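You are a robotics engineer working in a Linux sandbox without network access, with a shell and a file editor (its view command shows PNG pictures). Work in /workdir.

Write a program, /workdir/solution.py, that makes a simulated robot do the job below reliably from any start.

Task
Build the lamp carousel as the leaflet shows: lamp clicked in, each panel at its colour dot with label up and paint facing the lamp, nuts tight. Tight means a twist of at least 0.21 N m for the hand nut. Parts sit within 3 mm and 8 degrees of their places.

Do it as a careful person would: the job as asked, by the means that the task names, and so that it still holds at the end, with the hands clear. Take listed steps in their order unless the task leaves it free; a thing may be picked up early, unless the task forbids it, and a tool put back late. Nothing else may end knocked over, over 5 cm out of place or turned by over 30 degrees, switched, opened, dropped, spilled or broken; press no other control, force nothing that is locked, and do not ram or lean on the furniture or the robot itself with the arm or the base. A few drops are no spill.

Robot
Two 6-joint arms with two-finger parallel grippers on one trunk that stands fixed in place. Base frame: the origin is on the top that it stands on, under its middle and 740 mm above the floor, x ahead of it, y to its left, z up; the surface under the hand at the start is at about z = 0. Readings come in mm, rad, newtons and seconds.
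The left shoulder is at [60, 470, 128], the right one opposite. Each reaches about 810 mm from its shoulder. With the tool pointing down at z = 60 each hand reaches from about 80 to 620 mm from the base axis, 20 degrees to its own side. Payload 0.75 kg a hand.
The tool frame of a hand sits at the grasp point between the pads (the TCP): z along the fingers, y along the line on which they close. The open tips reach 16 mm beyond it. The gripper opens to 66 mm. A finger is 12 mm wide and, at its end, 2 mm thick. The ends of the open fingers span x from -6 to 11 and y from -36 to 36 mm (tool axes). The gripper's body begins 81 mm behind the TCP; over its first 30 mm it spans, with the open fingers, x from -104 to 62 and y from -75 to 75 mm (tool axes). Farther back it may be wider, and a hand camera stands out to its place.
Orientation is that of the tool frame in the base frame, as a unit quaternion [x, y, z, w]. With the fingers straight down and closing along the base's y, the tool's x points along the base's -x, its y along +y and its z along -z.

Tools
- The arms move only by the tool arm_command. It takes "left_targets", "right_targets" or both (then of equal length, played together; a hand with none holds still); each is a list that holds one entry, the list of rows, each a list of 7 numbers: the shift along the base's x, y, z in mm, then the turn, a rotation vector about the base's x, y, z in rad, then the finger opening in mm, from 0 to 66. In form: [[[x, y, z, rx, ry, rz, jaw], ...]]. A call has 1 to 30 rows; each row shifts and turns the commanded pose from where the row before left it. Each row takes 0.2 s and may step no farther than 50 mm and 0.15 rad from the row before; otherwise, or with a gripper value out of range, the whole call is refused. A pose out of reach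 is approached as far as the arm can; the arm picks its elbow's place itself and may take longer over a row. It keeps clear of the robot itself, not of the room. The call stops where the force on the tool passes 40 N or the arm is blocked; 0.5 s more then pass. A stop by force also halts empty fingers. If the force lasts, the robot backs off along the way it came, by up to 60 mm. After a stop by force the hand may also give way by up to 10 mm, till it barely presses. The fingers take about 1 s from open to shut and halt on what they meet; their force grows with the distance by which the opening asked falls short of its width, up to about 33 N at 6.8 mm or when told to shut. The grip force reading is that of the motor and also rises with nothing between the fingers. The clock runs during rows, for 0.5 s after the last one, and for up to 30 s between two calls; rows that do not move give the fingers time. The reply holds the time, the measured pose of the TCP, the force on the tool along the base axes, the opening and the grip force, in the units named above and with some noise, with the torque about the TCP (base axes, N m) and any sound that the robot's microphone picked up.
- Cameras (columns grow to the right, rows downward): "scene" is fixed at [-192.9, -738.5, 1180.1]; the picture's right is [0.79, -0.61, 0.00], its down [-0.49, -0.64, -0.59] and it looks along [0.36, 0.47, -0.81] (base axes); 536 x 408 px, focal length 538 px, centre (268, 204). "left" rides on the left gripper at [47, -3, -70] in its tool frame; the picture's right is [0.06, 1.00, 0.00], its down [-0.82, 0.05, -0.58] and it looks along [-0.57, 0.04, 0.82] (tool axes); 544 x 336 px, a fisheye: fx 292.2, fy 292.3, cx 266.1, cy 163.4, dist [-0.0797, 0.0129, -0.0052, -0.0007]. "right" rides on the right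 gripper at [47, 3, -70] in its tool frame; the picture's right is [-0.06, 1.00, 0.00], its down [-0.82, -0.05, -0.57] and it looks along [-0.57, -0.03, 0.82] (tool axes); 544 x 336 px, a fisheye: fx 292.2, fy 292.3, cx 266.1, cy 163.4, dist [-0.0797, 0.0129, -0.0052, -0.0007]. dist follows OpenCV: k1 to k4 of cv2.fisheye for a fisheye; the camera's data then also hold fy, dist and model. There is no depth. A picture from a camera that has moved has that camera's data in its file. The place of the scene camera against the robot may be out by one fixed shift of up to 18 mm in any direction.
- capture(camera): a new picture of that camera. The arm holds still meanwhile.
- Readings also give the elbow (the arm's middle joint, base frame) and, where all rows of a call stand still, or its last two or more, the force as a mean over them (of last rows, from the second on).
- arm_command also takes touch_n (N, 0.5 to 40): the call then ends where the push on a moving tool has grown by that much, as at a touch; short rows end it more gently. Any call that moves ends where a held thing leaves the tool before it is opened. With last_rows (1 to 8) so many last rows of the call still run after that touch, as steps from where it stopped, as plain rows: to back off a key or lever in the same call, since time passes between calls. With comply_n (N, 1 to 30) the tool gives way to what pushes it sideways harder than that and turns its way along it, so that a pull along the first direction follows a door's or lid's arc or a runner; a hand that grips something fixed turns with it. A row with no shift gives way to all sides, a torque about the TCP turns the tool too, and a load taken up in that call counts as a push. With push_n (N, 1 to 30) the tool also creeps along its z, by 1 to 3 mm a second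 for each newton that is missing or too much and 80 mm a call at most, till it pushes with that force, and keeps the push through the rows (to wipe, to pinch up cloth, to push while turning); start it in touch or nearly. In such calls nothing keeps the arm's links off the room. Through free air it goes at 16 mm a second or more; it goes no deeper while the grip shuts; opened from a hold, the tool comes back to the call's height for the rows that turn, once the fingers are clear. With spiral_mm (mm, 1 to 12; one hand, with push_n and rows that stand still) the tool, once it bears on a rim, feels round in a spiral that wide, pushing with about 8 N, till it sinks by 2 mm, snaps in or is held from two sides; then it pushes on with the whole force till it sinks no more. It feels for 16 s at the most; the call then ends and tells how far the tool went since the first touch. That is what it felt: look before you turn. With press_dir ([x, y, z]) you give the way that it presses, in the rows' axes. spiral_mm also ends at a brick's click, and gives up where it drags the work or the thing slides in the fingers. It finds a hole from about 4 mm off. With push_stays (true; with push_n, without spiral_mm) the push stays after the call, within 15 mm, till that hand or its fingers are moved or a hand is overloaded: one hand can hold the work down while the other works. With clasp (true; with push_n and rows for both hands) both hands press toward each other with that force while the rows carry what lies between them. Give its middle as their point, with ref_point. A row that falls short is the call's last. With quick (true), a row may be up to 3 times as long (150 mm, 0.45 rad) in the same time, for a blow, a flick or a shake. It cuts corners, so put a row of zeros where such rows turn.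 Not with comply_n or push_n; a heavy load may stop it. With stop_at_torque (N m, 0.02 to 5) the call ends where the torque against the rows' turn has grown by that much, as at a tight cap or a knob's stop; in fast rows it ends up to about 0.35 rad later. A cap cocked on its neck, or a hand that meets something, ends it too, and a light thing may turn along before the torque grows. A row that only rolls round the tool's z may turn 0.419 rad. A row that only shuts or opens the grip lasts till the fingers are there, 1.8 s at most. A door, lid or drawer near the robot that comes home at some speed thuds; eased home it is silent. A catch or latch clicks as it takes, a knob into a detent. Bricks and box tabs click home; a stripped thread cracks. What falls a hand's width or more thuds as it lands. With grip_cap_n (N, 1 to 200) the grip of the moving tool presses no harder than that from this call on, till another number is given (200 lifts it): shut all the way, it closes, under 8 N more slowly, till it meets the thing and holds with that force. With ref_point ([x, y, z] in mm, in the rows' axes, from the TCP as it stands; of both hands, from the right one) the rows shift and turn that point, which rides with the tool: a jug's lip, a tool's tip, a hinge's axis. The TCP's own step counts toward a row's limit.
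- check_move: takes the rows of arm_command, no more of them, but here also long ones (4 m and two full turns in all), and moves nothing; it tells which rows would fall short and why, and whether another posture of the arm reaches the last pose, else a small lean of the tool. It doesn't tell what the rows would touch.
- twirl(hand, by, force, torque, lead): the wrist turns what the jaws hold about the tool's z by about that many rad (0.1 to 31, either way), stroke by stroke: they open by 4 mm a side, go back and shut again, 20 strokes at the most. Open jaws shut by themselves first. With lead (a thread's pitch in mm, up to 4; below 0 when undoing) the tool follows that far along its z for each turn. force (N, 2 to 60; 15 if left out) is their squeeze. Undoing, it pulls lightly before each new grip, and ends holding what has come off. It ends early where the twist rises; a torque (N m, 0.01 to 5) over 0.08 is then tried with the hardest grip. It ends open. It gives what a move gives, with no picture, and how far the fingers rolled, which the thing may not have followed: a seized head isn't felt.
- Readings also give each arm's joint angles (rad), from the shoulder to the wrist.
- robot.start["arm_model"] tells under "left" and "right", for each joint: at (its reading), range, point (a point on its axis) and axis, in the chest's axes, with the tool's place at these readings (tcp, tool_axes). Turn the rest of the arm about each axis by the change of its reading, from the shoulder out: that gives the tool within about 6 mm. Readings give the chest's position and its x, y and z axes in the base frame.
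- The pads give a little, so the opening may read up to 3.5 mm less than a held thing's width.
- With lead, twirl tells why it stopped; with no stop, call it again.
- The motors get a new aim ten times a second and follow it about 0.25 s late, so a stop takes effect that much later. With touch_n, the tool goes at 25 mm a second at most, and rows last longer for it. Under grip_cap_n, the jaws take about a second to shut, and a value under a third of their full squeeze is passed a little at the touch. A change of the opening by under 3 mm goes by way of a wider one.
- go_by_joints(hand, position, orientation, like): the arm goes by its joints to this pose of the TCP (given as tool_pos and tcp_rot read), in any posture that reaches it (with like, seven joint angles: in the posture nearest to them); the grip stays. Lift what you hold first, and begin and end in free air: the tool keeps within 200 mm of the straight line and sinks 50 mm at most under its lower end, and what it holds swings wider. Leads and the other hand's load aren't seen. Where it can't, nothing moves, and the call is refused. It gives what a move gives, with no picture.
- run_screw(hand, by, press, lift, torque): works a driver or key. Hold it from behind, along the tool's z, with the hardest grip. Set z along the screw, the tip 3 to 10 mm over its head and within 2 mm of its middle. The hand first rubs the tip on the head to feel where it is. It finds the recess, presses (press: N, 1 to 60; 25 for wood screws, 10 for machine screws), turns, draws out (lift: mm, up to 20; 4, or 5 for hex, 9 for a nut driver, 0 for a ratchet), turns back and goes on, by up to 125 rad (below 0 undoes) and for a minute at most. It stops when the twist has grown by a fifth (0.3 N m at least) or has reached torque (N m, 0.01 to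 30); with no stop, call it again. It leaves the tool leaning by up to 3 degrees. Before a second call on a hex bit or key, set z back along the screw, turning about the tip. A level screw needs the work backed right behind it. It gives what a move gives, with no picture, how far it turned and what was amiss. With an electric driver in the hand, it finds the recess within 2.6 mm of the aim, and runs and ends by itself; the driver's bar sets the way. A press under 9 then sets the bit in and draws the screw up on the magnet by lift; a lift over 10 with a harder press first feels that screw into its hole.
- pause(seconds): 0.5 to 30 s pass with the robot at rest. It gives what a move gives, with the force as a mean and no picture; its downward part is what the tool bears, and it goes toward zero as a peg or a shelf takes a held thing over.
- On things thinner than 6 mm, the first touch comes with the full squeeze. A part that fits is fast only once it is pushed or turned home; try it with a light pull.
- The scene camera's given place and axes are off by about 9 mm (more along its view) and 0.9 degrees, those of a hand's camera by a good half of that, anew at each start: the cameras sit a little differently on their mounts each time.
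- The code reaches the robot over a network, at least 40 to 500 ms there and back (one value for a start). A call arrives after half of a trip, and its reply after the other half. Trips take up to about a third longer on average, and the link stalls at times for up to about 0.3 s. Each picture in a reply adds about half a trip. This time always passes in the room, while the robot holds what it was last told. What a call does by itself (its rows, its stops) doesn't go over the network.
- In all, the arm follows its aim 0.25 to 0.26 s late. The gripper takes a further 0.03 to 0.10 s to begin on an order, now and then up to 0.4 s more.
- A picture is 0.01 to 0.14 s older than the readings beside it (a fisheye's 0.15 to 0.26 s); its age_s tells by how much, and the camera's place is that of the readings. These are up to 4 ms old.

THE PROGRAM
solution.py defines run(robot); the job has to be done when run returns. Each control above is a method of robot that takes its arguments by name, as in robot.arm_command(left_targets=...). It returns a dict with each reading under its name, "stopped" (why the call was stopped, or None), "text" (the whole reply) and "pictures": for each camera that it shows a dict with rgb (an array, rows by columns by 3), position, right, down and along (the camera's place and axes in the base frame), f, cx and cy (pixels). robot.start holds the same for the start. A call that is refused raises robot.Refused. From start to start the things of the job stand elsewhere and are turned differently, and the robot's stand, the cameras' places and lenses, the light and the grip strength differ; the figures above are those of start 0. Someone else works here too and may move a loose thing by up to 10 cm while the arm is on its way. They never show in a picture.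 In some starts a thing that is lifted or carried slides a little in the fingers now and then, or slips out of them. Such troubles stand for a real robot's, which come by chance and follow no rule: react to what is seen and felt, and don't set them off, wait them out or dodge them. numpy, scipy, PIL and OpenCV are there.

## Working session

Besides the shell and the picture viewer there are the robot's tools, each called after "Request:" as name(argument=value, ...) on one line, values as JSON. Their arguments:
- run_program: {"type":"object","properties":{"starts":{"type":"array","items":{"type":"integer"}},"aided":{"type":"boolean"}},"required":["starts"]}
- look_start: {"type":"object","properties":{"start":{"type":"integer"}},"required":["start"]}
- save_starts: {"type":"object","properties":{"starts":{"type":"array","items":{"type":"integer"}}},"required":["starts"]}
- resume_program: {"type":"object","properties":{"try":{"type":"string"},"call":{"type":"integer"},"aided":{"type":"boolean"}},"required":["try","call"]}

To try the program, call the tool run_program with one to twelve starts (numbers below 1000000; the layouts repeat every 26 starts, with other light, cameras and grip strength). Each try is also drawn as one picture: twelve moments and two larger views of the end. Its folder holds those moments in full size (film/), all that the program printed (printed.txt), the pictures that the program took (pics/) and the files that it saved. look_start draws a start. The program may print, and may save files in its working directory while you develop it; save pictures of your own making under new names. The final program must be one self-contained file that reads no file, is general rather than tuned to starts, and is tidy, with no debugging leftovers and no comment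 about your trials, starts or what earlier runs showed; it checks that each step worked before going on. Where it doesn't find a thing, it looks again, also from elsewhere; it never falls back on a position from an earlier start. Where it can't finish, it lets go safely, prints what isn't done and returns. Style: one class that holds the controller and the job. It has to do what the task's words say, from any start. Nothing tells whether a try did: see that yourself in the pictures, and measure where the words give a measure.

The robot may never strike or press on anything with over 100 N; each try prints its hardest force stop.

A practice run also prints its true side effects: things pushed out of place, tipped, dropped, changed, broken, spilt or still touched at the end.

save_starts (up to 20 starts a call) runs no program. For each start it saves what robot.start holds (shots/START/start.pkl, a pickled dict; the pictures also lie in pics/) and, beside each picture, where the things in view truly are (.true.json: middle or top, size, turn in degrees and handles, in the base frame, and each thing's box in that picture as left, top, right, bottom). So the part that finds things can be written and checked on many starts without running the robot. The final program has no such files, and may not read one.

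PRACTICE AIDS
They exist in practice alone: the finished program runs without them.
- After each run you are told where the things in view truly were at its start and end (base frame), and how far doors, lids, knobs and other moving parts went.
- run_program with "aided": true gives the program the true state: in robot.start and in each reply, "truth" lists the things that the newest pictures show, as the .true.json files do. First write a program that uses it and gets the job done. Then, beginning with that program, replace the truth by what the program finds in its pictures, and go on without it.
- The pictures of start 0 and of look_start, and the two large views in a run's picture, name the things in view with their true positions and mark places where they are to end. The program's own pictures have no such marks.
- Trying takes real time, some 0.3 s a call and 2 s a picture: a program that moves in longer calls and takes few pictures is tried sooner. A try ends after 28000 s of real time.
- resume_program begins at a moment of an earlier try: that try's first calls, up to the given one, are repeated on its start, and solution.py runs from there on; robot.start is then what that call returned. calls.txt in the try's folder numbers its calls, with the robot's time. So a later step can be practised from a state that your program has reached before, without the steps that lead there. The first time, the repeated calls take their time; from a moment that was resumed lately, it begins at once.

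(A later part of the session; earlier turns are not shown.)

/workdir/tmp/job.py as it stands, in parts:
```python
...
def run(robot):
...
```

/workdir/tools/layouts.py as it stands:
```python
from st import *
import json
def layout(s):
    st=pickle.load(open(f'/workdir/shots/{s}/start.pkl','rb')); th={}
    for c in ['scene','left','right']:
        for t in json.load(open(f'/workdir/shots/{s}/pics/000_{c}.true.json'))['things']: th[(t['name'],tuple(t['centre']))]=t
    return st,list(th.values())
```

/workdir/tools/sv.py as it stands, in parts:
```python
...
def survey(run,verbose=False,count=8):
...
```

```bash
cd /workdir; cat src/f_survey.py src/g_job.py
```

```text
    # ------------------------------------------------------------ finding things

    def review(self, shots):
        """Goes through earlier pictures, with the arms believed to stand as they stood then."""
        now = Record(joints=[arm.joints for arm in self.arms.values()])
        for shot in [*shots, now]:
            for arm, joints in zip(self.arms.values(), shot.joints):
                self.set_joints(arm, joints)
            if shot is not now:
                yield shot

    def camera_of(self, shot):
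        return chain(shot.arm.name, shot.joints[shot.arm is self.right], shot.arm.errors)[-1] @ shot.arm.camera.local

    def family(self, thing):
        """A thing and all that rides with it."""
        return [thing] + [rider for each in self.things if each.parent is thing for rider in self.family(each)]

    def tints_at(self, shots, points, grow=1.0):
        """The mean tint at each point over the pictures that show it; grey where none does."""
        total, count, solids = np.zeros((len(points), 3)), 1e-6, self.solids(self.arms.values(), cameras=True)
        for shot in shots:
            camera = self.camera_of(shot)
            pixels = project(shot.lens, apply(inverse(camera), points))
            seen = (in_view(shot, pixels) & ~hidden(camera[:3, 3], points, solids, grow))[:, None]
            total += seen * (tints_of(cv2.remap(shot.rgb, pixels[None].astype(np.float32), None, cv2.INTER_LINEAR)[0]) - (0, *GREY))
            count += seen
        return total / count + (0, *GREY)

    def scan(self, shots, marks, turns, middle, reach, solids=()):
        """Tries a thing in these turns all over a patch of table, outside the solids. Returns the best score and pose."""
        groups = [(tint, np.round(apply(turns, points) / CELL).astype(int)) for tint, points in marks]
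        pad, (rows, columns) = max(abs(cells[..., :2]).max() for _, cells in groups), 2 * (np.array(reach) // CELL).astype(int) + 1
        grid = np.r_[middle[:2], 0] + CELL * np.dstack([*np.indices((rows + 2 * pad, columns + 2 * pad))
                                                        - np.reshape((rows // 2 + pad, columns // 2 + pad), (2, 1, 1)),
                                                        np.zeros((rows + 2 * pad, columns + 2 * pad))])
        planes = {tint: [likeness(tints_of(shot.rgb), tint) for shot in shots] for tint, _ in marks}

        @lru_cache(maxsize=None)
        def layer(tint, level):
            total = np.zeros(grid.shape[:2], np.complex64)
            for shot, plane in zip(shots, planes[tint]):
                pixels = project(shot.lens, apply(inverse(self.camera_of(shot)), grid + level * CELL * Z))
                total += in_view(shot, pixels) * (cv2.remap(plane, pixels.astype(np.float32), None, cv2.INTER_LINEAR) + 1j)
            return total

        places = grid[pad:pad + rows, pad:pad + columns]
        free, best = clearance(places[:, :, None] + 5 * Z, 0, solids) > 0, (-1, None)
        for k, turn in enumerate(turns):
            score = free * 1.0
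            for tint, cells in groups:
                total = sum(layer(tint, z)[pad + x:pad + x + rows, pad + y:pad + y + columns] for x, y, z in cells[k])
                score *= (total.real / (total.imag + 0.15 * len(cells[k]))) ** (1 / len(groups))
            if score.max() > best[0]:
                best = score.max(), pose(place=places.reshape(-1, 3)[score.argmax()]) @ turn
        return best

    def spot(self, shots, kind, middle=TABLE[0], reach=TABLE[1], skip=()):
        """Where a thing of this kind stands clear of all others, or None."""
        marks, angles = MARKS[kind]
        turns = shift(0, 0, 14 * (kind == "ring")) @ spin(2, np.arange(*angles) * DEG)
        score, frame = self.scan(shots, marks, turns, middle, reach, ROBOT_SOLIDS + self.solids((*skip, *self.arms.values()), cameras=True))
        self.note("spot", kind, round(score, 2), frame[:3, 3].round(), round(heading(frame[:3, 0]) / DEG))
        return frame if score > 0.42 else None

    def turned_to_dots(self, shot, frame):
        """The base's pose, from one that is right but for sixths of a turn; None if the dots don't tell."""
        dots = apply(frame, np.array([apply(slot, DOT) for slot in SLOTS.values()]))
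        tints = self.tints_at([shot], (dots[:, None] + circles((0.1, 4), [0], 6)).reshape(-1, 3), -9).reshape(6, -1, 3)
        colours, hues = (tints[..., 1:] - GREY).mean(1), np.array(list(HUES.values())) * DEG
        fits = np.array([np.exp(-(wrapped(heading(colours) - np.roll(hues, k)) / 0.45) ** 2) @ np.minimum(length(colours) / 0.15, 1)
                         for k in range(6)])
        self.note("dots", fits.round(1))
        return frame @ spin(2, fits.argmax() * 60 * DEG) if fits.max() > np.sort(fits)[-2] + 1.3 else None

    def find_base(self, shots):
        """Finds the base in each picture on its own, which also shows how the arms truly stand."""
        found = False
        for shot in self.review(shots):
            frame = self.spot([shot], "base", *((self.base.local[:3, 3], (90, 90)) if found else TABLE), self.things)
            frame = None if frame is None else self.turned_to_dots(shot, frame)
            if frame is not None:
                if not found:
                    self.base = self.base or self.add("base", frame, np.zeros(6))
                    self.assume(self.base, None, frame, (60, 60, 0.02, 1e-4, 1e-4, 0.2))
                self.constrain(self.base, shot.arm.camera, to_twist(inverse(self.base.local) @ frame), np.eye(6)[[0, 1, 5]], (5, 5, 0.05))
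                found = self.see(shot, self.base, 0.55) or found
        return found

    def confirm(self, shots, thing):
        """Takes in all that the pictures show of a thing. Tells whether any shows it."""
        return any([self.see(shot, thing, 0.45) for shot in self.review(shots)])

    def find(self, shots, kind, thing=None, patch=TABLE):
        """Looks for a thing that stands on the table, a new one unless one is given. Returns it, or None."""
        family = self.family(thing) if thing else []
        frame = self.spot(shots, kind, *patch, family)
        if frame is None:
            return None
        if thing and kind.endswith("rack"):
            frame = frame @ spin(2, np.pi * (frame[:3, 0] @ thing.local[:3, 0] < 0))
        known, thing = thing, thing or self.add(kind, frame, np.zeros(6))
        self.assume(thing, None, frame, (4, 4, 0.02, 1e-4, 1e-4, {"nut": 0.25, "panel rack": 0.05, "lamp rack": 0.04}.get(kind, 1e-4)))
        thing.seat = seat_on(None, frame, 0)
        if kind in EDGES and not self.confirm(shots, thing):
            if not known:
                self.things.remove(thing)
            return None
        if kind == "ring":
            self.find_holes(shots, thing)
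        return thing

    def find_holes(self, shots, ring):
        """Turns the ring to where its holes show, and finds the stand under it."""
        angles, dents = np.arange(0, 360, 1.5) * DEG, 0
        for shot in shots:
            tints = self.tints_at([shot], apply(ring.local, 94 * spin(2, angles)[:, :3, 0] + 6 * Z), -2)
            before, after = np.roll(tints, 4, 0), np.roll(tints, -4, 0)
            dent = np.minimum(length(tints - before), length(tints - after)) - length(before - after)
            dents += (np.clip(dent, 0, 0.4) * (np.minimum(before, after)[:, 1] > 0.7)).reshape(3, -1).sum(0)
        dents = dents + 0.7 * (np.roll(dents, 1) + np.roll(dents, -1))
        self.note("holes", dents.argmax() * 1.5, np.sort(dents)[[-1, -3, -6, -10]])
        self.assume(ring, None, ring.local @ spin(2, angles[dents.argmax()] - 30 * DEG), (2, 2, 0.02, 1e-4, 1e-4, 0.02))
        self.confirm(shots, ring)
        frame = self.spot(shots, "ring stand", ring.local[:3, 3], (4, 4), self.things)
        if frame is not None:
            self.stand = self.stand or self.add("ring stand", frame, np.zeros(6))
            self.stand.local = frame

    def overlook(self, views):
        """Pictures of the table from both hands, high above it."""
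        shots = []
        for arm, side in ((self.left, 1), (self.right, -1)):
            for x, y, yaw, lean in views:
                if self.travel(arm, shift(x, side * y, 330) @ pointing(-side * yaw * DEG, lean * DEG), optional=True):
                    shots.append(self.snap(arm))
            self.park(arm)
        return shots

    def survey(self):
        """Finds the base and everything that stands round it."""
        missing = ["leaflet", "ring", "panel rack", "lamp rack", "wide tube", "narrow tube", "lid", "nut", "nut", "nut"]
        shots = [self.prepare(arm, self.robot.start["pictures"][arm.name]) for arm in self.arms.values()]
        for arm in self.arms.values():
            self.park(arm)
        shots, based = [], False
        for views in OVERLOOKS:
            shots += self.overlook(views)
            based = based or self.find_base(shots)
            missing = [kind for kind in missing if not (based and self.find(shots, kind))]
            if not missing:
                self.walls = ROOM_WALLS
                self.stock_lamp_rack(shots, *self.named("lamp rack"))
                return self.stock_panel_rack(shots, *self.named("panel rack"))
        raise RuntimeError("didn't find the " + ", ".join(missing if based else ["base"]))

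    def named(self, name):
        return [thing for thing in self.things if thing.name == name]

    def add_rider(self, kind, seat, sigma):
        self.add(kind, seat.local, sigma, seat.parent).seat = seat
        return self.things[-1]

    def stock_lamp_rack(self, shots, rack):
        """The lamp stands at one end of its rack, and the blue spacers beside it."""
        ends = [self.tints_at(shots, apply(rack.local @ RACK_PEGS[k], lattice([0], [0], range(40, 110, 10))))[:, 2].mean() for k in (0, 3)]
        self.note("ends", ends)
        self.assume(rack, None, rack.local @ spin(2, np.pi * (ends[0] > ends[1])), (2, 2, 0.02, 1e-4, 1e-4, 0.02))
        self.add_rider("lamp", seat_on(rack, RACK_PEGS[0], 14), (0.5, 0.5, 0.1, 0.015, 0.015, 1e-4))
        for peg in RACK_PEGS[1:]:
            self.add_rider("spacer", seat_on(rack, peg, 30), (0.5, 0.5, 0.1, 0.01, 0.01, 1e-4))
        self.confirm(shots, rack)

    def stock_panel_rack(self, shots, rack):
        """Finds each panel's painted side and its colour, looking from other sides until all six are told apart."""
        panels = [self.add_rider("panel", seat_on(rack, slot, 16), (0.7, 0.8, 0.1, 0.01, 0.03, 0.015)) for slot in RACK_SLOTS]
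        sides, paints = spin(2, np.array([0, np.pi])), np.zeros((12, 2))
        for attempt in range(5):
            faces = np.vstack([self.frame(panel) @ sides for panel in panels])
            for shot in shots:
                tints = self.tints_at([shot], np.vstack(apply(faces, lattice([-1.5], (-12, 0, 12), (60, 72, 84)))), -0.5)
                for k, colours in enumerate(tints[:, 1:].reshape(12, -1, 2) - GREY):
                    colour = colours[np.argsort(length(colours))[-3]]
                    if unit(apply(inverse(faces[k]), self.camera_of(shot)[:3, 3]) - 72 * Z)[0] < -0.22 and length(colour) > length(paints[k]):
                        paints[k] = colour
            vivid = length(paints).reshape(6, 2)
            colours = [nearest_hue(paint) for paint in paints.reshape(6, 2, 2)[range(6), vivid.argmax(1)]]
            self.note("paints", vivid.T.round(2).tolist(), colours)
            if (vivid.max(1) > np.maximum(0.4, 1.5 * vivid.min(1))).all() and len(set(colours)) == 6:
                for panel, side, colour in zip(panels, sides[vivid.argmax(1)], colours):
                    panel.name, panel.local, panel.seat.local = colour + " panel", panel.local @ side, panel.seat.local @ side
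                return
            outward = -faces[(vivid.sum(0).argmax() + attempt // 2) % 2, :3, 0]
            shots = [self.look_at(apply(rack.local, 70 * Z), 220, 330, lambda eye: -length(unit(eye) - unit(outward + 1.1 * Z)))]
            self.confirm(shots, rack)
        raise RuntimeError("couldn't tell the panels apart")

    def look_at(self, point, near, far, liking):
        """A picture of a point by a free hand, from where the camera is liked best, as seen from that point."""
        views = []
        for arm in self.arms.values():
            if arm.held is None:
                views += [(liking((tool @ arm.camera.local)[:3, 3] - point), arm, tool) for tool in self.viewpoints(arm, point, self.solids((arm,)), near, far)]
        for _, arm, tool in sorted(views, key=lambda view: -view[0])[:5]:
            if self.travel(arm, tool, optional=True):
                self.set_jaw(arm, 66)
                return self.snap(arm)
        raise RuntimeError("found no place to look from")

    # ------------------------------------------------------------ the job

    def free_spots(self, thing):
        """Seats on the bare table that both arms reach best."""
        spots = lattice(range(60, 480, 35), range(-210, 220, 35), [0])
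        room = clearance(spots[:, None] + np.outer((60, 110), Z), 0, self.solids((thing, self.left, self.right)), 60)
        spots = spots[(room > 55) & (clearance(spots[:, None] + 45 * Z, 0, self.solids((thing, self.left, self.right)), 60) > 44.9)]
        reach = np.maximum(*(length(spots - shoulder) for shoulder in SHOULDER.values()))
        return [seat_on(None, pose(place=spot), 0) for spot in spots[np.argsort(reach)[:24:2]]]

    def click_in(self, arm):
        for _ in range(4):
            if not self.clicked:
                self.push(arm, -3 * Z)
        if not self.clicked:
            raise RuntimeError("the lamp didn't click")

    def carry(self, thing, seat, stops):
        """One move of a part, to its seat or to a stop on the way there."""
        if not any(arm.held is thing for arm in self.arms.values()):
            self.move = self.plan(thing, seat, stops)
            self.note("===", thing.name, self.move.arm.name, "merit", round(self.move.merit, 3), "lean", round(np.arccos(-self.move.grip[2, 2] * 0.99999) / DEG), "final" if self.move.seat is seat else "relay")
            if self.move.merit <= 0:
                raise RuntimeError(f"no grip brings the {thing.name} to its place")
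            self.park(self.other(self.move.arm))
            self.take(self.move.arm, thing, self.move.grip)
        arm, self.clicked = self.move.arm, False
        if self.move.seat is seat and thing.kind == "nut":
            return self.screw_on(arm, seat)
        local = self.put(arm, self.move.seat)
        if self.move.seat is seat and thing.kind == "lamp":
            self.click_in(arm)
        self.release(arm, self.move.seat, local)
        self.inspect(thing, local, arm)

    def inspect(self, thing, local, arm):
        """Checks that a part has stayed where a hand let go of it."""
        verdicts = []
        for looker in (self.other(arm), arm) if thing.parent else (arm,):
            shot = self.snap(looker)
            self.see(shot, self.base)
            verdicts.append(self.see(shot, thing, 0.4, spread(2, 2, 6, 0.03, 0.03, 0.03)))
            if verdicts[-1]:
                break
        miss = to_twist(inverse(local) @ thing.local)
        self.note("left", verdicts, miss * np.repeat([1, 1 / DEG], 3))
        self.real(thing)
        if thing.kind != "lamp" and (verdicts.count(False) == len(verdicts) or thing.parent and miss[2] > 4):
            thing.seat = seat_on(thing.parent, local, thing.seat.gates[0])
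            raise RuntimeError(f"the {thing.name} hasn't stayed in place")

    def regroup(self, thing):
        """After a mishap: frees the hands, looks over the table and finds again whatever has moved."""
        for arm in self.arms.values():
            if arm.held and not self.feels(arm, arm.held):
                self.attach(arm.held, None)
                arm.held = None
            if arm.held is None and arm.jaw < 1:
                self.set_jaw(arm, max(arm.opening + 10, HOLDS[thing.kind].opening))
            if self.room(arm, arm.joints, self.solids((arm, arm.held))) < 15:
                self.slide(arm, 35 * (Z if arm.held else -self.frame(arm)[:3, 2]), PINCH, free=False)
        shots = []
        missing = [each for each in self.things if each.kind in MARKS and each.kind in EDGES and each.parent is None and each is not thing]
        missing += [thing] * (thing.parent is None or thing.parent.kind != "hand")
        for views in OVERLOOKS:
            shots += self.overlook(views)
            missing = [each for each in missing if not self.find_again(shots, each)]
            if not any(each is thing or each is self.base for each in missing):
                return
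        raise LookupError("lost sight of the " + ", ".join(each.name for each in missing))

    def find_again(self, shots, thing):
        verdicts = [self.see(shot, thing, 0.5) for shot in self.review(shots)]
        self.note("again", thing.name, verdicts)
        if verdicts.count(True) > verdicts.count(False) / 2 or thing.parent and False not in verdicts:
            return True
        if thing is self.base:
            return self.find_base(shots)
        return thing.kind in MARKS and self.find(shots, thing.kind, thing)

    def fit(self, thing, seat, stops=()):
        """Brings a part to its seat, going on from wherever a mishap leaves it."""
        trouble = None
        for _ in range(8):
            try:
                if trouble:
                    self.regroup(thing)
                trouble = None
                self.carry(thing, seat, [*stops, *(self.free_spots(thing) if thing.kind in STANDS_ALONE else ())])
                if thing.seat is seat:
                    return
            except RuntimeError as mishap:
                self.note("MISHAP", mishap)
                print(f"Trying again: {mishap}.")
                trouble = mishap
        raise RuntimeError(f"gave up on the {thing.name}")

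    def fit_alike(self, kind, seats, relay):
        """Brings like parts to their seats, the one that is hardest to reach first."""
        parts = self.named(kind)
        seats = sorted(seats, key=lambda seat: self.plan(parts[0], seat).merit)
        for k, seat in enumerate(seats):
            part = max(parts, key=lambda each: self.plan(each, seat, self.free_spots(each)[:4] * (not relay)).merit)
            parts = [each for each in parts if each is not part]
            self.fit(part, seat, seats[k + 1:] * relay)
            self.to_do.remove(kind)

    def build(self):
        """The steps of the leaflet, in its order."""
        self.survey()
        slots = {colour + " panel": seat_on(self.base, slot, HOLDER_TOP - PLATE) for colour, slot in SLOTS.items()}
        seats = {"lamp": seat_on(self.base, shift(0, 0, PLATE), SOCKET_TOP - PLATE),
                 "narrow tube": seat_on(self.base, shift(0, 0, PLATE), 126, SOCKET_TOP - PLATE),
                 "wide tube": seat_on(self.base, shift(0, 0, PLATE), 126, HUB_TOP - PLATE),
                 "lid": seat_on(self.base, shift(0, 0, 123), 19), **slots}
        while self.to_do[0] in seats:
            name = self.to_do[0]
            self.fit(*self.named(name), seats[name], [slots[each] for each in self.to_do[1:] if each in slots and name in slots])
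            self.to_do.remove(name)
        self.fit_alike("spacer", [seat_on(self.base, rod @ shift(0, 0, PLATE), ROD_TOP - PLATE) for rod in RODS], True)
        self.fit(*self.named("ring"), seat_on(self.base, shift(0, 0, 138), ROD_TOP - 138))
        self.to_do.remove("ring")
        self.fit_alike("nut", [seat_on(self.base, rod @ shift(0, 0, 144), ROD_TOP - 144, lean=7 * DEG) for rod in RODS], False)
```

```bash
cd /workdir; cat src/x_dev.py tmp/common.py tmp/j.py tools/build.py tools/ed.py tools/st.py tools/sv.py tmp/sv.sh; ls runs | tail -30; df -h /workdir | tail -1
```

```text
# ================= dev harness
import pickle, time, os, traceback, copy
cv2.setNumThreads(1)
np.set_printoptions(precision=2, suppress=True, linewidth=220)


class Tap:
    def __init__(s, robot):
        s.r = robot; s.start = robot.start; s.Refused = getattr(robot, 'Refused', KeyError); s.n = 0; s.log = []; s.truth = {}; s.events = []; s.t = 0; s.fr = []

    def __getattr__(s, name):
        if name.startswith('_'): raise AttributeError(name)
        def call(**k):
            r = getattr(s.r, name)(**k); s.n += 1; s.t = r.get('time_s', s.t)
            if r.get('heard') or r.get('stopped'): s.events.append((s.n, r.get('heard'), r.get('stopped')))
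            s.log.append((s.n, name, k, {a: b for a, b in r.items() if a != 'pictures'}))
            if 'truth' in r and name == 'capture': s.truth = r['truth']
            return r
        return call


def overlay(shot, marks, sc=2):
    im = cv2.resize(shot.lens['rgb'][:, :, ::-1], None, fx=sc, fy=sc, interpolation=cv2.INTER_CUBIC).copy()
    for name, uv, fits in marks:
        for p, f in zip(uv, fits):
            cv2.circle(im, tuple(np.round(((p + 0.5) * sc - 0.5) * 16).astype(int)), 14, (0, 255, 0) if f > .5 else (255, 0, 255), -1, cv2.LINE_AA, 4)
    return cv2.rotate(im, cv2.ROTATE_180)


class Dev(Builder):
    quiet = False; files = True

    def __init__(s, robot):
        s.out = open('dev.txt', 'a') if s.files else None; s.shot = None
        Builder.__init__(s, robot if isinstance(robot, Tap) else Tap(robot))

    def note(s, *a):
        while getattr(s.robot, 'events', None): s.note('EVENT', s.robot.events.pop(0))
        t = f'[{s.robot.n} {s.robot.t:.0f}s cpu{time.process_time():.0f}] ' + ' '.join(str(x) for x in a)
        if s.out: s.out.write(t + '\n'); s.out.flush()
        elif not s.quiet: print(t)

    def state(s):
        return {k: v for k, v in s.__dict__.items() if k not in ('robot', 'out', 'shot')}

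    def flush_shot(s):
        if s.shot is not None and s.files:
            os.makedirs('ov', exist_ok=True); cv2.imwrite(f'ov/{s.shot.n:04d}.jpg', overlay(s.shot, s.shot.marks), [1, 88])
        s.shot = None

    def prepare(s, arm, picture):
        s.flush_shot()
        if s.files:
            os.makedirs('st', exist_ok=True); pickle.dump((s.state(), arm.name, picture), open(f'st/{s.robot.n:04d}.pkl', 'wb'))
        shot = Builder.prepare(s, arm, picture); s.mark(shot); return shot

    def mark(s, shot):
        if not hasattr(shot, 'marks'): shot.marks = []; shot.n = s.robot.n; s.shot = shot

    def match(s, shot, thing, *a, **k):
        s.mark(shot); fr = s.relative(thing, shot.arm.camera); sg = np.sqrt(np.diag(s.doubt(thing, shot.arm.camera)))
        f = Builder.match(s, shot, thing, *a, **k)
        if f is not None:
            shot.marks.append((thing.name, project(shot.lens, apply(fr @ from_twist(f.twist), f.edges[:, :3])), f.fits))
            if thing.kind != 'hand' or f.share < 0.8:
                s.note(f'  {shot.arm.name[0]} sees {thing.name} n{len(f.edges)} sh{f.share:.2f} sur{f.surprise:.1f}', f.twist[:3].round(1), (f.twist[3:] / DEG).round(1), 'sg', sg[:3].round(1), (sg[3:] / DEG).round(1))
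        else: s.note(f'  {shot.arm.name[0]} no view of {thing.name}')
        return f

    def travel(s, arm, tool, **k):
        r = Builder.travel(s, arm, tool, **k)
        e = to_twist(inverse(tool) @ s.frame(arm))
        s.note('travel', arm.name[0], tool[:3, 3].round(), 'q', arm.joints, 'miss', e[:3].round(1), (e[3:] / DEG).round(1), '' if r else 'NO WAY'); return r

    def slide(s, arm, way, point=(0, 0, 0), *a, **k):
        p = apply(s.frame(arm), point); Builder.slide(s, arm, way, point, *a, **k)
        s.note('slide', arm.name[0], way.round(1), 'miss', (apply(s.frame(arm), point) - p - way).round(1))

    def learn_lag(s, arm, joints, aims, turned, free):
        s.robot.fr.append((s.robot.n, arm.name, joints, aims, arm.joints, free, arm.in_step, arm.held.kind if arm.held else None, arm.lag.copy()))
        Builder.learn_lag(s, arm, joints, aims, turned, free)

    def set_jaw(s, arm, *a, **k):
        Builder.set_jaw(s, arm, *a, **k); s.note('jaw', arm.name[0], arm.jaw, '->', arm.opening, s.reply[arm.name + '_gripper_force'])

    def save(s, tag):
        pickle.dump((s.state(), s.robot.n), open(f'ck_{tag}.pkl', 'wb')); s.note('CHECKPOINT', tag)

    @classmethod
    def resume(c, robot, path):
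        s = c.__new__(c); s.out = open('dev.txt', 'a'); s.shot = None; s.robot = Tap(robot)
        st, s.robot.n = pickle.load(open('/workdir/runs/' + path, 'rb')); s.__dict__.update(st); return s

    def real(s, thing):
        names = {'lamp': 'xenon lamp', 'narrow tube': 'narrow filter tube', 'wide tube': 'wide filter tube', 'lid': 'filter lid', 'spacer': 'spacer tube', 'ring': 'top ring', 'nut': 'hand nut', 'base': 'carousel base'}
        name = names.get(thing.kind) or thing.name.replace('panel', 'exposure panel')
        tr = s.robot.truth; tr = tr['things'] if isinstance(tr, dict) and tr else tr
        s.note('TRUE', thing.name, [(t['centre'], t['yaw'], t['tilt']) for t in tr if t['name'] == name], 'est', s.frame(thing)[:3, 3].round(1))

    def finish(s):
        s.flush_shot(); pickle.dump(s.robot.log, open('log.pkl', 'wb')); pickle.dump(s.robot.fr, open('fr.pkl', 'wb'))

    def from_truth(s, truth):
        tr = {}
        for t in (truth['things'] if isinstance(truth, dict) else truth): tr.setdefault(t['name'], []).append(t)
        at = lambda t, a=0, z=0: shift(t['centre'][0], t['centre'][1], z) @ spin(2, (t['yaw'] + a) * DEG)
        flat = lambda d, a: (d, d, 0.02, 1e-4, 1e-4, a * DEG)
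        s.base = s.add('base', at(tr['carousel base'][0], 90), flat(2, 1))
        P = np.array([tr[c + ' exposure panel'][0]['centre'] for c in ('yellow', 'blue', 'purple', 'orange') if c + ' exposure panel' in tr])
        t = tr['red exposure panel'][0]; s.panel_rack = s.add('panel rack', at(t, 90) @ shift(-38, 0, 0), flat(3, 1))
        s.panels = {c: s.add('panel', sl, (0.7, 0.8, 0.1, 0.01, 0.03, 0.015), s.panel_rack, c + ' panel') for c, sl in zip(('yellow', 'green', 'blue', 'purple', 'red', 'orange'), RACK_SLOTS)}
        s.lamp_rack = s.add('lamp rack', at(tr['xenon lamp'][0], 90) @ shift(0, -78, 0), flat(2, 1))
        s.lamp = s.add('lamp', RACK_PEGS[0], (0.5, 0.5, 0.1, 0.015, 0.015, 1e-4), s.lamp_rack)
        s.spacers = [s.add('spacer', p, (0.5, 0.5, 0.1, 0.01, 0.01, 1e-4), s.lamp_rack) for p in RACK_PEGS[1:]]
        s.narrow = s.add('narrow tube', at(tr['narrow filter tube'][0]), flat(2, 0.01))
        s.wide = s.add('wide tube', at(tr['wide filter tube'][0]), flat(2, 0.01))
        s.lid = s.add('lid', at(tr['filter lid'][0]), flat(2, 0.01))
        s.ring = s.add('ring', at(tr['top ring'][0], 90, 14), flat(2, 1))
        s.nuts = [s.add('nut', at(t), flat(2, 0.01)) for t in tr.get('hand nut', [])]
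        s.walls = []
        for t in s.things: t.rise = {'lamp': 14, 'spacer': 30, 'panel': 16}.get(t.kind, 0)

def layout_of(robot):
    import json, glob
    tr = robot.start['truth']; tr = tr['things'] if isinstance(tr, dict) else tr
    B = [t for t in tr if t['name'] == 'carousel base'][0]['centre'][:2]; R = [t for t in tr if t['name'] == 'top ring'][0]['centre'][:2]
    return int(np.argmin(length(np.array(LAYOUTS) - (B + R))))


def dev_run(robot, job, cls=None):
    b = (cls or Dev)(robot); pickle.dump(robot.start, open('start.pkl', 'wb'))
    try: job(b)
    except Exception as e:
        b.note(traceback.format_exc()); print('FAILED', repr(e))
    print('left to do', b.to_do, 'calls', b.robot.n, 'cpu', round(time.process_time()))
    b.finish()
LAYOUTS = [[191.0, -5.0, 323.0, 326.0], [290.0, -11.0, 465.0, 264.0], [249.0, -23.0, 416.0, 347.0], [270.0, -21.0, 427.0, 294.0], [284.0, -12.0, 486.0, 298.0], [267.0, -5.0, 436.0, 313.0], [237.0, 39.0, 415.0, 366.0], [210.0, -27.0, 404.0, 282.0], [261.0, -25.0, 485.0, 308.0], [254.0, -12.0, 448.0, 298.0], [285.0, 0.0, 435.0, 285.0], [215.0, 34.0, 418.0, 351.0], [285.0, 0.0, 505.0, 280.0], [284.0, 42.0, 425.0, 336.0], [287.0, -61.0, 439.0, 222.0], [346.0, -65.0, 496.0, 228.0], [322.0, -15.0, 469.0, 299.0], [304.0, -8.0, 478.0, 291.0], [281.0, -7.0, 477.0, 280.0], [268.0, -12.0, 438.0, 272.0], [322.0, -19.0, 494.0, 295.0], [285.0, 0.0, 451.0, 279.0], [263.0, -20.0, 467.0, 277.0], [249.0, -20.0, 447.0, 316.0], [285.0, -100.0, 470.0, 220.0], [308.0, 32.0, 428.0, 341.0]]

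class Try(Dev):
    count = 0
    def is_down(s, arm, local, seat):
        return True if arm.held.kind == 'nut' else Dev.is_down(s, arm, local, seat)

    def lower(s, arm, local, seat, gate, end):
        return Dev.lower(s, arm, local, seat, gate, end) or arm.held.kind == 'nut'

    def tell(s, tag, arm, thing):
        r = s.reply
        s.note(tag, 'nut', s.relative(thing, s.base)[:3, 3].round(1), 'tcp', r[arm.name + '_tool_pos'], 'F', r[arm.name + '_contact_force'], 'T', r[arm.name + '_torque'], 'w', r[arm.name + '_width'], 'q', arm.joints,
               [l for l in r['text'].split('\n') if not l.startswith(('left_', 'right_', 'chest', 'truth'))][:6] if tag == 'TWIRL' else '')
        s.snap(s.other(arm)); s.real(thing)

    def screw_on(s, arm, seat):
        thing, helper = arm.held, s.other(arm); s.count += 1
        local = s.put(arm, seat_on(s.base, seat.local @ shift(0, 0, 4), 5))
        s.look_over(arm, seat, [helper]); s.tell('ON', arm, thing)
        sweep = placed(s.frame(arm), [drum(135, -250, -40)])
        s.watch(helper, thing, s.base, sweep)
        if s.count != 2:
            for a in (-1.0, 2.5):
                s.send(arm, [arm.command @ spin(2, a * (k + 1) / 10) for k in range(10)], free=False); s.tell(f'ROLL {a}', arm, thing)
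            s.slide(arm, 4 * Z, PINCH, free=False); s.tell('PULL', arm, thing)
            s.slide(arm, -5 * Z, PINCH, free=False); s.tell('BACK', arm, thing)
        for j in range(3):
            r = s.robot.twirl(hand=arm.name, by=31, force=15, torque=0.28, lead=1.25)
            s.read(r); s.tell('TWIRL', arm, thing)
            if r['stopped']: break
        s.lose_command(arm)
        s.release(arm, seat, local @ shift(0, 0, -4))
        s.snap(helper); s.snap(arm); s.real(thing)


def run(robot):
    k = layout_of(robot)
    def job(b):
        if k in (0, 3, 6): b.to_do = STEPS[:5] + ['stop']; b.fit_alike = None
        elif k in (4, 8, 15): b.to_do = STEPS[5:10] + ['stop']; b.fit_alike = None
        else: b.to_do = STEPS[10:]
        b.build()
    dev_run(robot, job, Try)
import sys,glob
# usage: build.py [devjob.py] -> solution.py ; also tmp/sol.py for import
src=''.join(open(f).read() for f in sorted(glob.glob('/workdir/src/[a-m]_*.py')))
open('/workdir/tools/sol.py','w').write(src+open('/workdir/src/x_dev.py').read())
if len(sys.argv)>1 and sys.argv[1]!='lib':
    src='import os\nos.environ["OMP_NUM_THREADS"]=os.environ["OPENBLAS_NUM_THREADS"]="1"\n'+src+open('/workdir/src/x_dev.py').read()+open(sys.argv[1]).read()
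if sys.argv[1:]!=['lib']: open('/workdir/solution.py','w').write(src)
A,B,C,D,E_,F,G,XD=['/workdir/src/'+f for f in 'a_geom.py b_vision.py c_parts.py d_core.py e_hands.py f_survey.py g_job.py x_dev.py'.split()]
def sub(path,a,b,n=1):
    s=open(path).read(); assert s.count(a)==n,(path,a,s.count(a)); open(path,'w').write(s.replace(a,b))
def between(path,a,b,new):
    s=open(path).read(); assert s.count(a)==1,(path,a,s.count(a)); i=s.index(a); j=s.index(b,i) if b else len(s); open(path,'w').write(s[:i]+new+s[j:])
import os; os.environ['OMP_NUM_THREADS']='1'
from rect import *
from mont import mont
Dev.files=False
def load(run,n,see=()):
    st,name,pic=pickle.load(open(f'/workdir/runs/{run}/st/{n:04d}.pkl','rb'))
    b=Dev.__new__(Dev); b.__dict__.update(st); b.out=None; b.shot=None; b.robot=Record(n=n,t=0)
    s=b.prepare(b.arms[name],pic)
    for t in see: b.see(s,eval('b.'+t))
    return b,s
def log(run): return pickle.load(open(f'/workdir/runs/{run}/log.pkl','rb'))
# replays the survey pictures of a run without truth and compares with the truth
import sys; sys.path.insert(0,'/workdir/tools')
from st import *
from layouts import layout
import glob
def survey(run,verbose=False,count=8):
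    s=int(run.split('start')[1]); st0,tr=layout(s%26); Dev.quiet=not verbose
    L=log(run); fs=sorted(glob.glob(f'/workdir/runs/{run}/st/*.pkl'))[:count]
    if s>=26: st0=pickle.load(open(f'/workdir/runs/{run}/start.pkl','rb'))
    b=Dev(Record(start=st0))
    shots=[]; P={int(f[-8:-4]):pickle.load(open(f,'rb'))[1:] for f in fs}
    class Stop(Exception): pass
    def overlook(views):
        if shots: raise Stop('more views')
        for n,name,k,r in L:
            if n>max(P): break
            if name=='capture':
                arm=b.arms[P[n][0]]; pic=P[n][1]; arm.joints=solve_joints(arm.name,b.camera_reading(pic)@inverse(arm.mount))[0]; shots.append(b.prepare(arm,pic))
            else: b.read(r)
        return shots
    def look_at(*a): raise Stop('look_at')
    b.overlook=overlook; b.park=lambda arm:None; b.look_at=look_at
    try: b.survey(); res='ok'
    except Stop as e: res=str(e)
    names={'lamp': 'xenon lamp', 'narrow tube': 'narrow filter tube', 'wide tube': 'wide filter tube', 'lid': 'filter lid', 'spacer': 'spacer tube', 'ring': 'top ring', 'nut': 'hand nut', 'base': 'carousel base'}
    o=[]
    for t in b.things:
        c=[x for x in tr if x['name']==(names.get(t.kind) or t.name.replace('panel','exposure panel'))]
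        f=b.frame(t)
        if c:
            x=min(c,key=lambda x:length(f[:2,3]-x['centre'][:2])); e=length(f[:2,3]-x['centre'][:2]); per={'base':360,'ring':120,'nut':45,'panel':360}.get(t.kind)
            o.append(f"{t.name[:6]} {e:.0f}"+(f"/{wrapped(heading(f[:3,0])/DEG-x['yaw']-90,per):.0f}" if per else '') if e<20 else f'{t.name}?{f[:2,3].round()}')
        elif t.kind!='panel': o.append(f"{t.name}{f[:2,3].round()}{heading(f[:3,0])/DEG:.0f}")
    print(run,res,f'cpu{time.process_time():.0f}',', '.join(o),flush=True)
    return b,shots
if __name__=='__main__':
    for d in sorted(glob.glob(f'/workdir/runs/{sys.argv[1]}')): survey(d.split('/')[-1],len(sys.argv)>2)
cd /workdir; python3 tools/build.py lib; (python3 tools/sv.py "$1" v > tmp/f0.txt &  python3 tools/sv.py "$2" v > tmp/f1.txt; wait); cat tmp/f0.txt tmp/f1.txt | grep -v "sees\|no view\|spot base" | sed 's/^\[0 0s cpu[0-9]*\] //' | awk '/^dots/{d=d" "substr($0,6);next} /^spot/{s=s" "$0;next} /^0[0-9][0-9]_/{print d; print s; d="";s=""} {print}' | sed 's/spot //g; s/\[[^]]*\. *\] -\?[0-9]\+//g; s/  */ /g; s/np.float64//g' | cut -c1-420
009_start10
009_start18
010_start10
011_start10
012_start10
013_start10
014_start10
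015_start10
016_start10
017_start1
017_start10
017_start11
017_start18
017_start19
017_start2
017_start23
017_start5
018_start10
019_start26
019_start27
019_start28
019_start29
019_start30
019_start32
019_start33
019_start34
019_start40
019_start41
019_start43
019_start46
/dev/vda        252G  3.9G   78G   5% /
```

```bash
cd /workdir; for s in 34 41 40 43; do echo "--- $s"; grep -n "===\|MISHAP\|paints" runs/019_start$s/dev.txt | cut -c1-200; tail -1 runs/019_start$s/dev.txt | cut -c1-150; ls -l --time-style=full-iso runs/019_start$s/ | awk '{print $7, $9}' | head -12 | tr '\n' ' '; done; grep -A3 "] ON\|] ROLL\|] PULL\|] BACK\|] TWIRL" runs/019_start43/dev.txt | grep -v sees | cut -c1-330 | head -30
```

```text
--- 34
134:[22 62s cpu63] paints [[0.89, 0.72, 0.51, 0.67, 1.14, 0.99], [0.02, 0.02, 0.03, 0.0, 0.0, 0.0]] ['yellow', 'green', 'blue', 'purple', 'red', 'orange']
135:[22 62s cpu63] === yellow panel left merit 0.957 lean 0 final
193:[59 192s cpu83] === red panel left merit 0.969 lean 8 final
239:[88 266s cpu91] === orange panel left merit 0.558 lean 8 final
256:[101 305s cpu102] MISHAP the left arm has no free way
389:[135 419s cpu111] === green panel left merit 0.176 lean 32 relay
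440:[166 498s cpu118] === green panel right merit 0.967 lean 0 final
484:[194 561s cpu123] === purple panel left merit 0.275 lean 32 final

  00:00:00.000000000 calls.txt 22:24:41.423453246 dev.txt 22:25:13.775454913 film 00:00:00.000000000 film.png 22:24:41.467453249 fr.pkl 22:24:41.455453248 log.pkl 22:24:41.439453247 ov 22:24:41.063453228 pics 22:24:41.423453246 printed.txt 21:55:10.238602920 solution.py 22:24:41.119453231 st --- 41
134:[22 60s cpu65] paints [[0.0, 0.0, 0.0, 0.17, 0.01, 0.03], [0.98, 1.23, 0.72, 0.53, 0.77, 0.94]] ['orange', 'red', 'purple', 'blue', 'green', 'yellow']
135:[22 60s cpu65] === yellow panel left merit 0.455 lean 10 relay
182:[53 162s cpu75] === yellow panel right merit 0.866 lean 0 final
228:[83 230s cpu79] === red panel left merit 0.669 lean 24 final
245:[96 268s cpu89] MISHAP the left arm has no free way
376:[131 391s cpu100] === orange panel right merit 0.657 lean 32 final
438:[169 483s cpu112] === green panel left merit 0.924 lean 8 final
492:[202 564s cpu119] === purple panel left merit 0.786 lean 8 final
493:[202 564s cpu128] MISHAP the right arm has no free way
603:[220 642s cpu136] === purple panel left merit 0.78 lean 8 final

  00:00:00.000000000 calls.txt 22:26:13.383457983 dev.txt 22:26:55.583460156 film 00:00:00.000000000 film.png 22:26:13.427457985 fr.pkl 22:26:13.419457985 log.pkl 22:26:13.399457984 ov 22:26:13.027457965 pics 22:26:13.383457983 printed.txt 21:55:06.955361850 solution.py 22:26:13.071457967 st --- 40
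135:[22 64s cpu63] paints [[0.0, 0.0, 0.0, 0.0, 0.0, 0.0], [0.14, 0.03, 0.21, 0.21, 0.2, 0.2]] ['green', 'yellow', 'green', 'green', 'green', 'green']
139:[25 101s cpu64] paints [[0.0, 0.0, 0.0, 0.0, 0.0, 0.0], [0.17, 0.08, 0.21, 0.21, 0.2, 0.2]] ['green', 'red', 'green', 'green', 'green', 'green']
143:[28 108s cpu64] paints [[0.0, 0.0, 0.0, 0.0, 0.0, 0.0], [0.17, 0.09, 0.21, 0.22, 0.2, 0.2]] ['green', 'red', 'green', 'green', 'green', 'green']
147:[32 122s cpu65] paints [[0.0, 0.81, 0.69, 0.44, 0.92, 1.0], [0.17, 0.09, 0.21, 0.22, 0.2, 0.2]] ['green', 'green', 'blue', 'purple', 'red', 'orange']
151:[36 136s cpu65] paints [[0.0, 0.81, 0.69, 0.44, 0.92, 1.0], [0.17, 0.12, 0.21, 0.22, 0.2, 0.2]] ['green', 'green', 'blue', 'purple', 'red', 'orange']

  00:00:00.000000000 calls.txt 22:09:47.307407194 dev.txt 22:10:00.363407866 film 00:00:00.000000000 film.png 22:09:47.334424592 fr.pkl 22:09:47.332724801 log.pkl 22:09:47.319407194 ov 22:09:47.031407179 pics 22:09:47.307407194 printed.txt 21:55:12.223362121 solution.py 22:09:47.070075497 st --- 43
135:[22 52s cpu70] paints [[0.0, 0.0, 0.0, 0.65, 1.07, 0.91], [0.14, 0.04, 0.13, 0.2, 0.17, 0.18]] ['green', 'red', 'green', 'purple', 'red', 'orange']
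139:[25 56s cpu70] paints [[1.06, 0.82, 0.69, 0.68, 1.15, 1.03], [0.14, 0.04, 0.13, 0.2, 0.17, 0.18]] ['yellow', 'green', 'blue', 'purple', 'red', 'orange']
140:[25 56s cpu71] === spacer right merit 0.394 lean 40 final
204:[68 160s cpu79] === spacer right merit 0.633 lean 24 final
263:[104 256s cpu92] === spacer right merit 0.738 lean 8 final
315:[137 338s cpu97] === ring left merit 0.866 lean 0 final
361:[165 409s cpu108] === nut right merit 0.074 lean 12 relay
391:[186 472s cpu120] === nut left merit 0.122 lean 4 final
470:[239 629s cpu134] MISHAP the left arm stopped: out of reach
562:[258 697s cpu141] === nut left merit 0.083 lean 4 final
633:[296 788s cpu153] MISHAP the left arm stopped: stopped in row 1 (left hand): the held thing left the tool; the commanded pose is now the measured one
635:[298 792s cpu153] MISHAP the left arm stopped: out of reach
736:[317 857s cpu161] === nut left merit 0.0 lean 0 final
737:[317 857s cpu161] MISHAP no grip brings the nut to its place
829:[335 924s cpu168] === nut left merit 0.0 lean 0 final
830:[335 924s cpu168] MISHAP no grip brings the nut to its place
922:[353 989s cpu175] === nut left merit 0.0 lean 0 final
923:[353 989s cpu175] MISHAP no grip brings the nut to its place
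1015:[371 1055s cpu182] === nut left merit 0.0 lean 0 final
1016:[371 1055s cpu182] MISHAP no grip brings the nut to its place

  00:00:00.000000000 calls.txt 22:39:17.507498370 dev.txt 22:40:27.739501988 film 00:00:00.000000000 film.png 22:39:17.567498373 fr.pkl 22:39:17.559498373 log.pkl 22:39:17.531498372 ov 22:39:02.431497594 pics 22:39:17.507498370 printed.txt 21:53:46.955293795 solution.py 22:39:02.472454727 st [226 580s cpu132] ON nut [ 80.5  45.6 150.6] tcp [384.9, 34.0, 174.4] F [4.5, -7.7, 2.8] T [0.17, -0.18, 0.05] w 26.9 q [-0.91  0.71  0.66 -0.05  1.72 -0.26] 
[227 580s cpu132] TRUE nut [([385.0, 37.0, 159.0], -106.0, 0)] est [384.   38.9 150.6]
[228 587s cpu132] ROLL -1.0 nut [ 72.2  43.6 151.2] tcp [376.8, 32.6, 174.8] F [-2.0, -0.9, 1.1] T [0.13, 0.1, -0.03] w 24.7 q [-0.92  0.71  0.67 -0.06  1.74 -1.25] 
[229 587s cpu132] TRUE nut [([386.0, 37.0, 159.0], -94.0, 0)] est [375.7  37.  151.2]
[230 594s cpu132] ROLL 2.5 nut [ 89.2  52.1 150.5] tcp [392.2, 40.1, 174.1] F [7.0, -6.3, 4.1] T [0.28, 0.29, 0.06] w 24.3 q [-0.9   0.7   0.68 -0.05  1.71  1.24] 
[231 594s cpu133] TRUE nut [([390.0, 36.0, 159.0], 126.0, 0)] est [392.8  45.3 150.5]
[232 598s cpu133] slide l [0. 0. 4.] miss [ 0.2  0.2 -4. ]
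[232 598s cpu133] PULL nut [ 89.3  52.2 150.5] tcp [392.4, 40.3, 174.1] F [-3.5, 4.5, -6.0] T [0.02, -0.06, 0.07] w 24.2 q [-0.89  0.7   0.68 -0.05  1.71  1.25] 
[233 598s cpu133] TRUE nut [([390.0, 36.0, 159.0], 125.0, 0)] est [392.9  45.5 150.5]
[234 602s cpu133] slide l [-0. -0. -5.] miss [0.1 0.  5. ]
[234 602s cpu133] BACK nut [ 89.4  52.2 150.5] tcp [392.5, 40.4, 174.1] F [2.2, -4.3, 1.9] T [0.04, 0.09, 0.07] w 24.2 q [-0.89  0.7   0.7  -0.05  1.7   1.26] 
[235 602s cpu133] TRUE nut [([390.0, 36.0, 159.0], 125.0, 0)] est [393.   45.5 150.5]
[236 624s cpu133] EVENT (236, None, 'the grip shut on nothing')
[236 624s cpu133] TWIRL nut [ 91.4  48.6 161.1] tcp [394.3, 38.0, 184.7] F [-1.2, 1.6, -1.2] T [-0.03, 0.04, -0.03] w 0.0 q [-0.89  0.73  0.6  -0.05  1.76  2.72] ['time_s: 623.6', 'fingers rolled: 1.047', 'strokes: 1', 'stopped: the grip shut on nothing']
[237 624s cpu134] TRUE nut [([389.0, 36.0, 159.0], 87.0, 0)] est [395.   41.9 161.1]
[238 627s cpu134] jaw l 36.0 -> 36.1 0.1
[239 629s cpu134] MISHAP the left arm stopped: out of reach
```

```bash
cd /workdir; cat > tmp/prof.py <<'E'
import sys; sys.path.insert(0,'/workdir/tools')
import cProfile,pstats
from sv import *
cProfile.run("survey('017_start1')",'/tmp/p.out'); pstats.Stats('/tmp/p.out').sort_stats('cumtime').print_stats(28)
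E
python3 tools/build.py lib; python3 tmp/prof.py | cut -c1-170
```

```text
017_start1 look_at cpu26 base 1/-0, leaflet[466. -94.]0, ring 1/-0, ring stand[466. 263.]45, panel rack[201. 277.]141, lamp rack[ 353. -278.]2, wide t 1, narrow 2, lid 3,
Mon Dec 21 23:03:16 2026    /tmp/p.out

         1887554 function calls (1803188 primitive calls) in 24.644 seconds

   Ordered by: cumulative time
   List reduced from 509 to 28 due to restriction <28>

   ncalls  tottime  percall  cumtime  percall filename:lineno(function)
        1    0.000    0.000   24.644   24.644 {built-in method builtins.exec}
        1    0.000    0.000   24.644   24.644 <string>:1(<module>)
        1    0.002    0.002   24.644   24.644 /workdir/tools/sv.py:6(survey)
        1    0.001    0.001   24.505   24.505 /workdir/tools/sol.py:1422(survey)
       10    0.000    0.000   18.123    1.812 /workdir/tools/sol.py:1376(find)
       18    0.003    0.000   14.716    0.818 /workdir/tools/sol.py:1340(spot)
       18    0.427    0.024   14.694    0.816 /workdir/tools/sol.py:1312(scan)
       90    0.001    0.000    7.414    0.082 /workdir/tools/sol.py:830(see)
      769    1.130    0.001    6.905    0.009 {built-in method builtins.sum}
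       90    0.008    0.000    6.603    0.073 /workdir/tools/sol.py:1676(match)
       90    0.013    0.000    6.043    0.067 /workdir/tools/sol.py:814(match)
    25037    0.198    0.000    5.776    0.000 /workdir/tools/sol.py:1334(<genexpr>)
       11    0.001    0.000    5.737    0.522 /workdir/tools/sol.py:1372(confirm)
       59    0.424    0.007    5.578    0.095 /workdir/tools/sol.py:1321(layer)
     3139    2.092    0.001    3.735    0.001 /workdir/tools/sol.py:322(project)
    27129    3.651    0.000    3.651    0.000 {method 'reduce' of 'numpy.ufunc' objects}
      217    2.205    0.010    3.577    0.016 /workdir/tools/sol.py:336(tints_of)
      182    1.238    0.007    3.198    0.018 /workdir/tools/sol.py:341(likeness)
        9    0.000    0.000    2.891    0.321 /workdir/tools/sol.py:1667(prepare)
        9    0.002    0.000    2.886    0.321 /workdir/tools/sol.py:786(prepare)
        1    0.001    0.001    2.667    2.667 /workdir/tools/sol.py:1358(find_base)
      197    0.119    0.001    2.602    0.013 /workdir/tools/sol.py:446(fine_match)
        1    0.000    0.000    1.974    1.974 /workdir/tools/sv.py:13(overlook)
        9    0.581    0.065    1.787    0.199 /workdir/tools/sol.py:349(develop)
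     6225    0.013    0.000    1.621    0.000 {method 'clip' of 'numpy.ndarray' objects}
```

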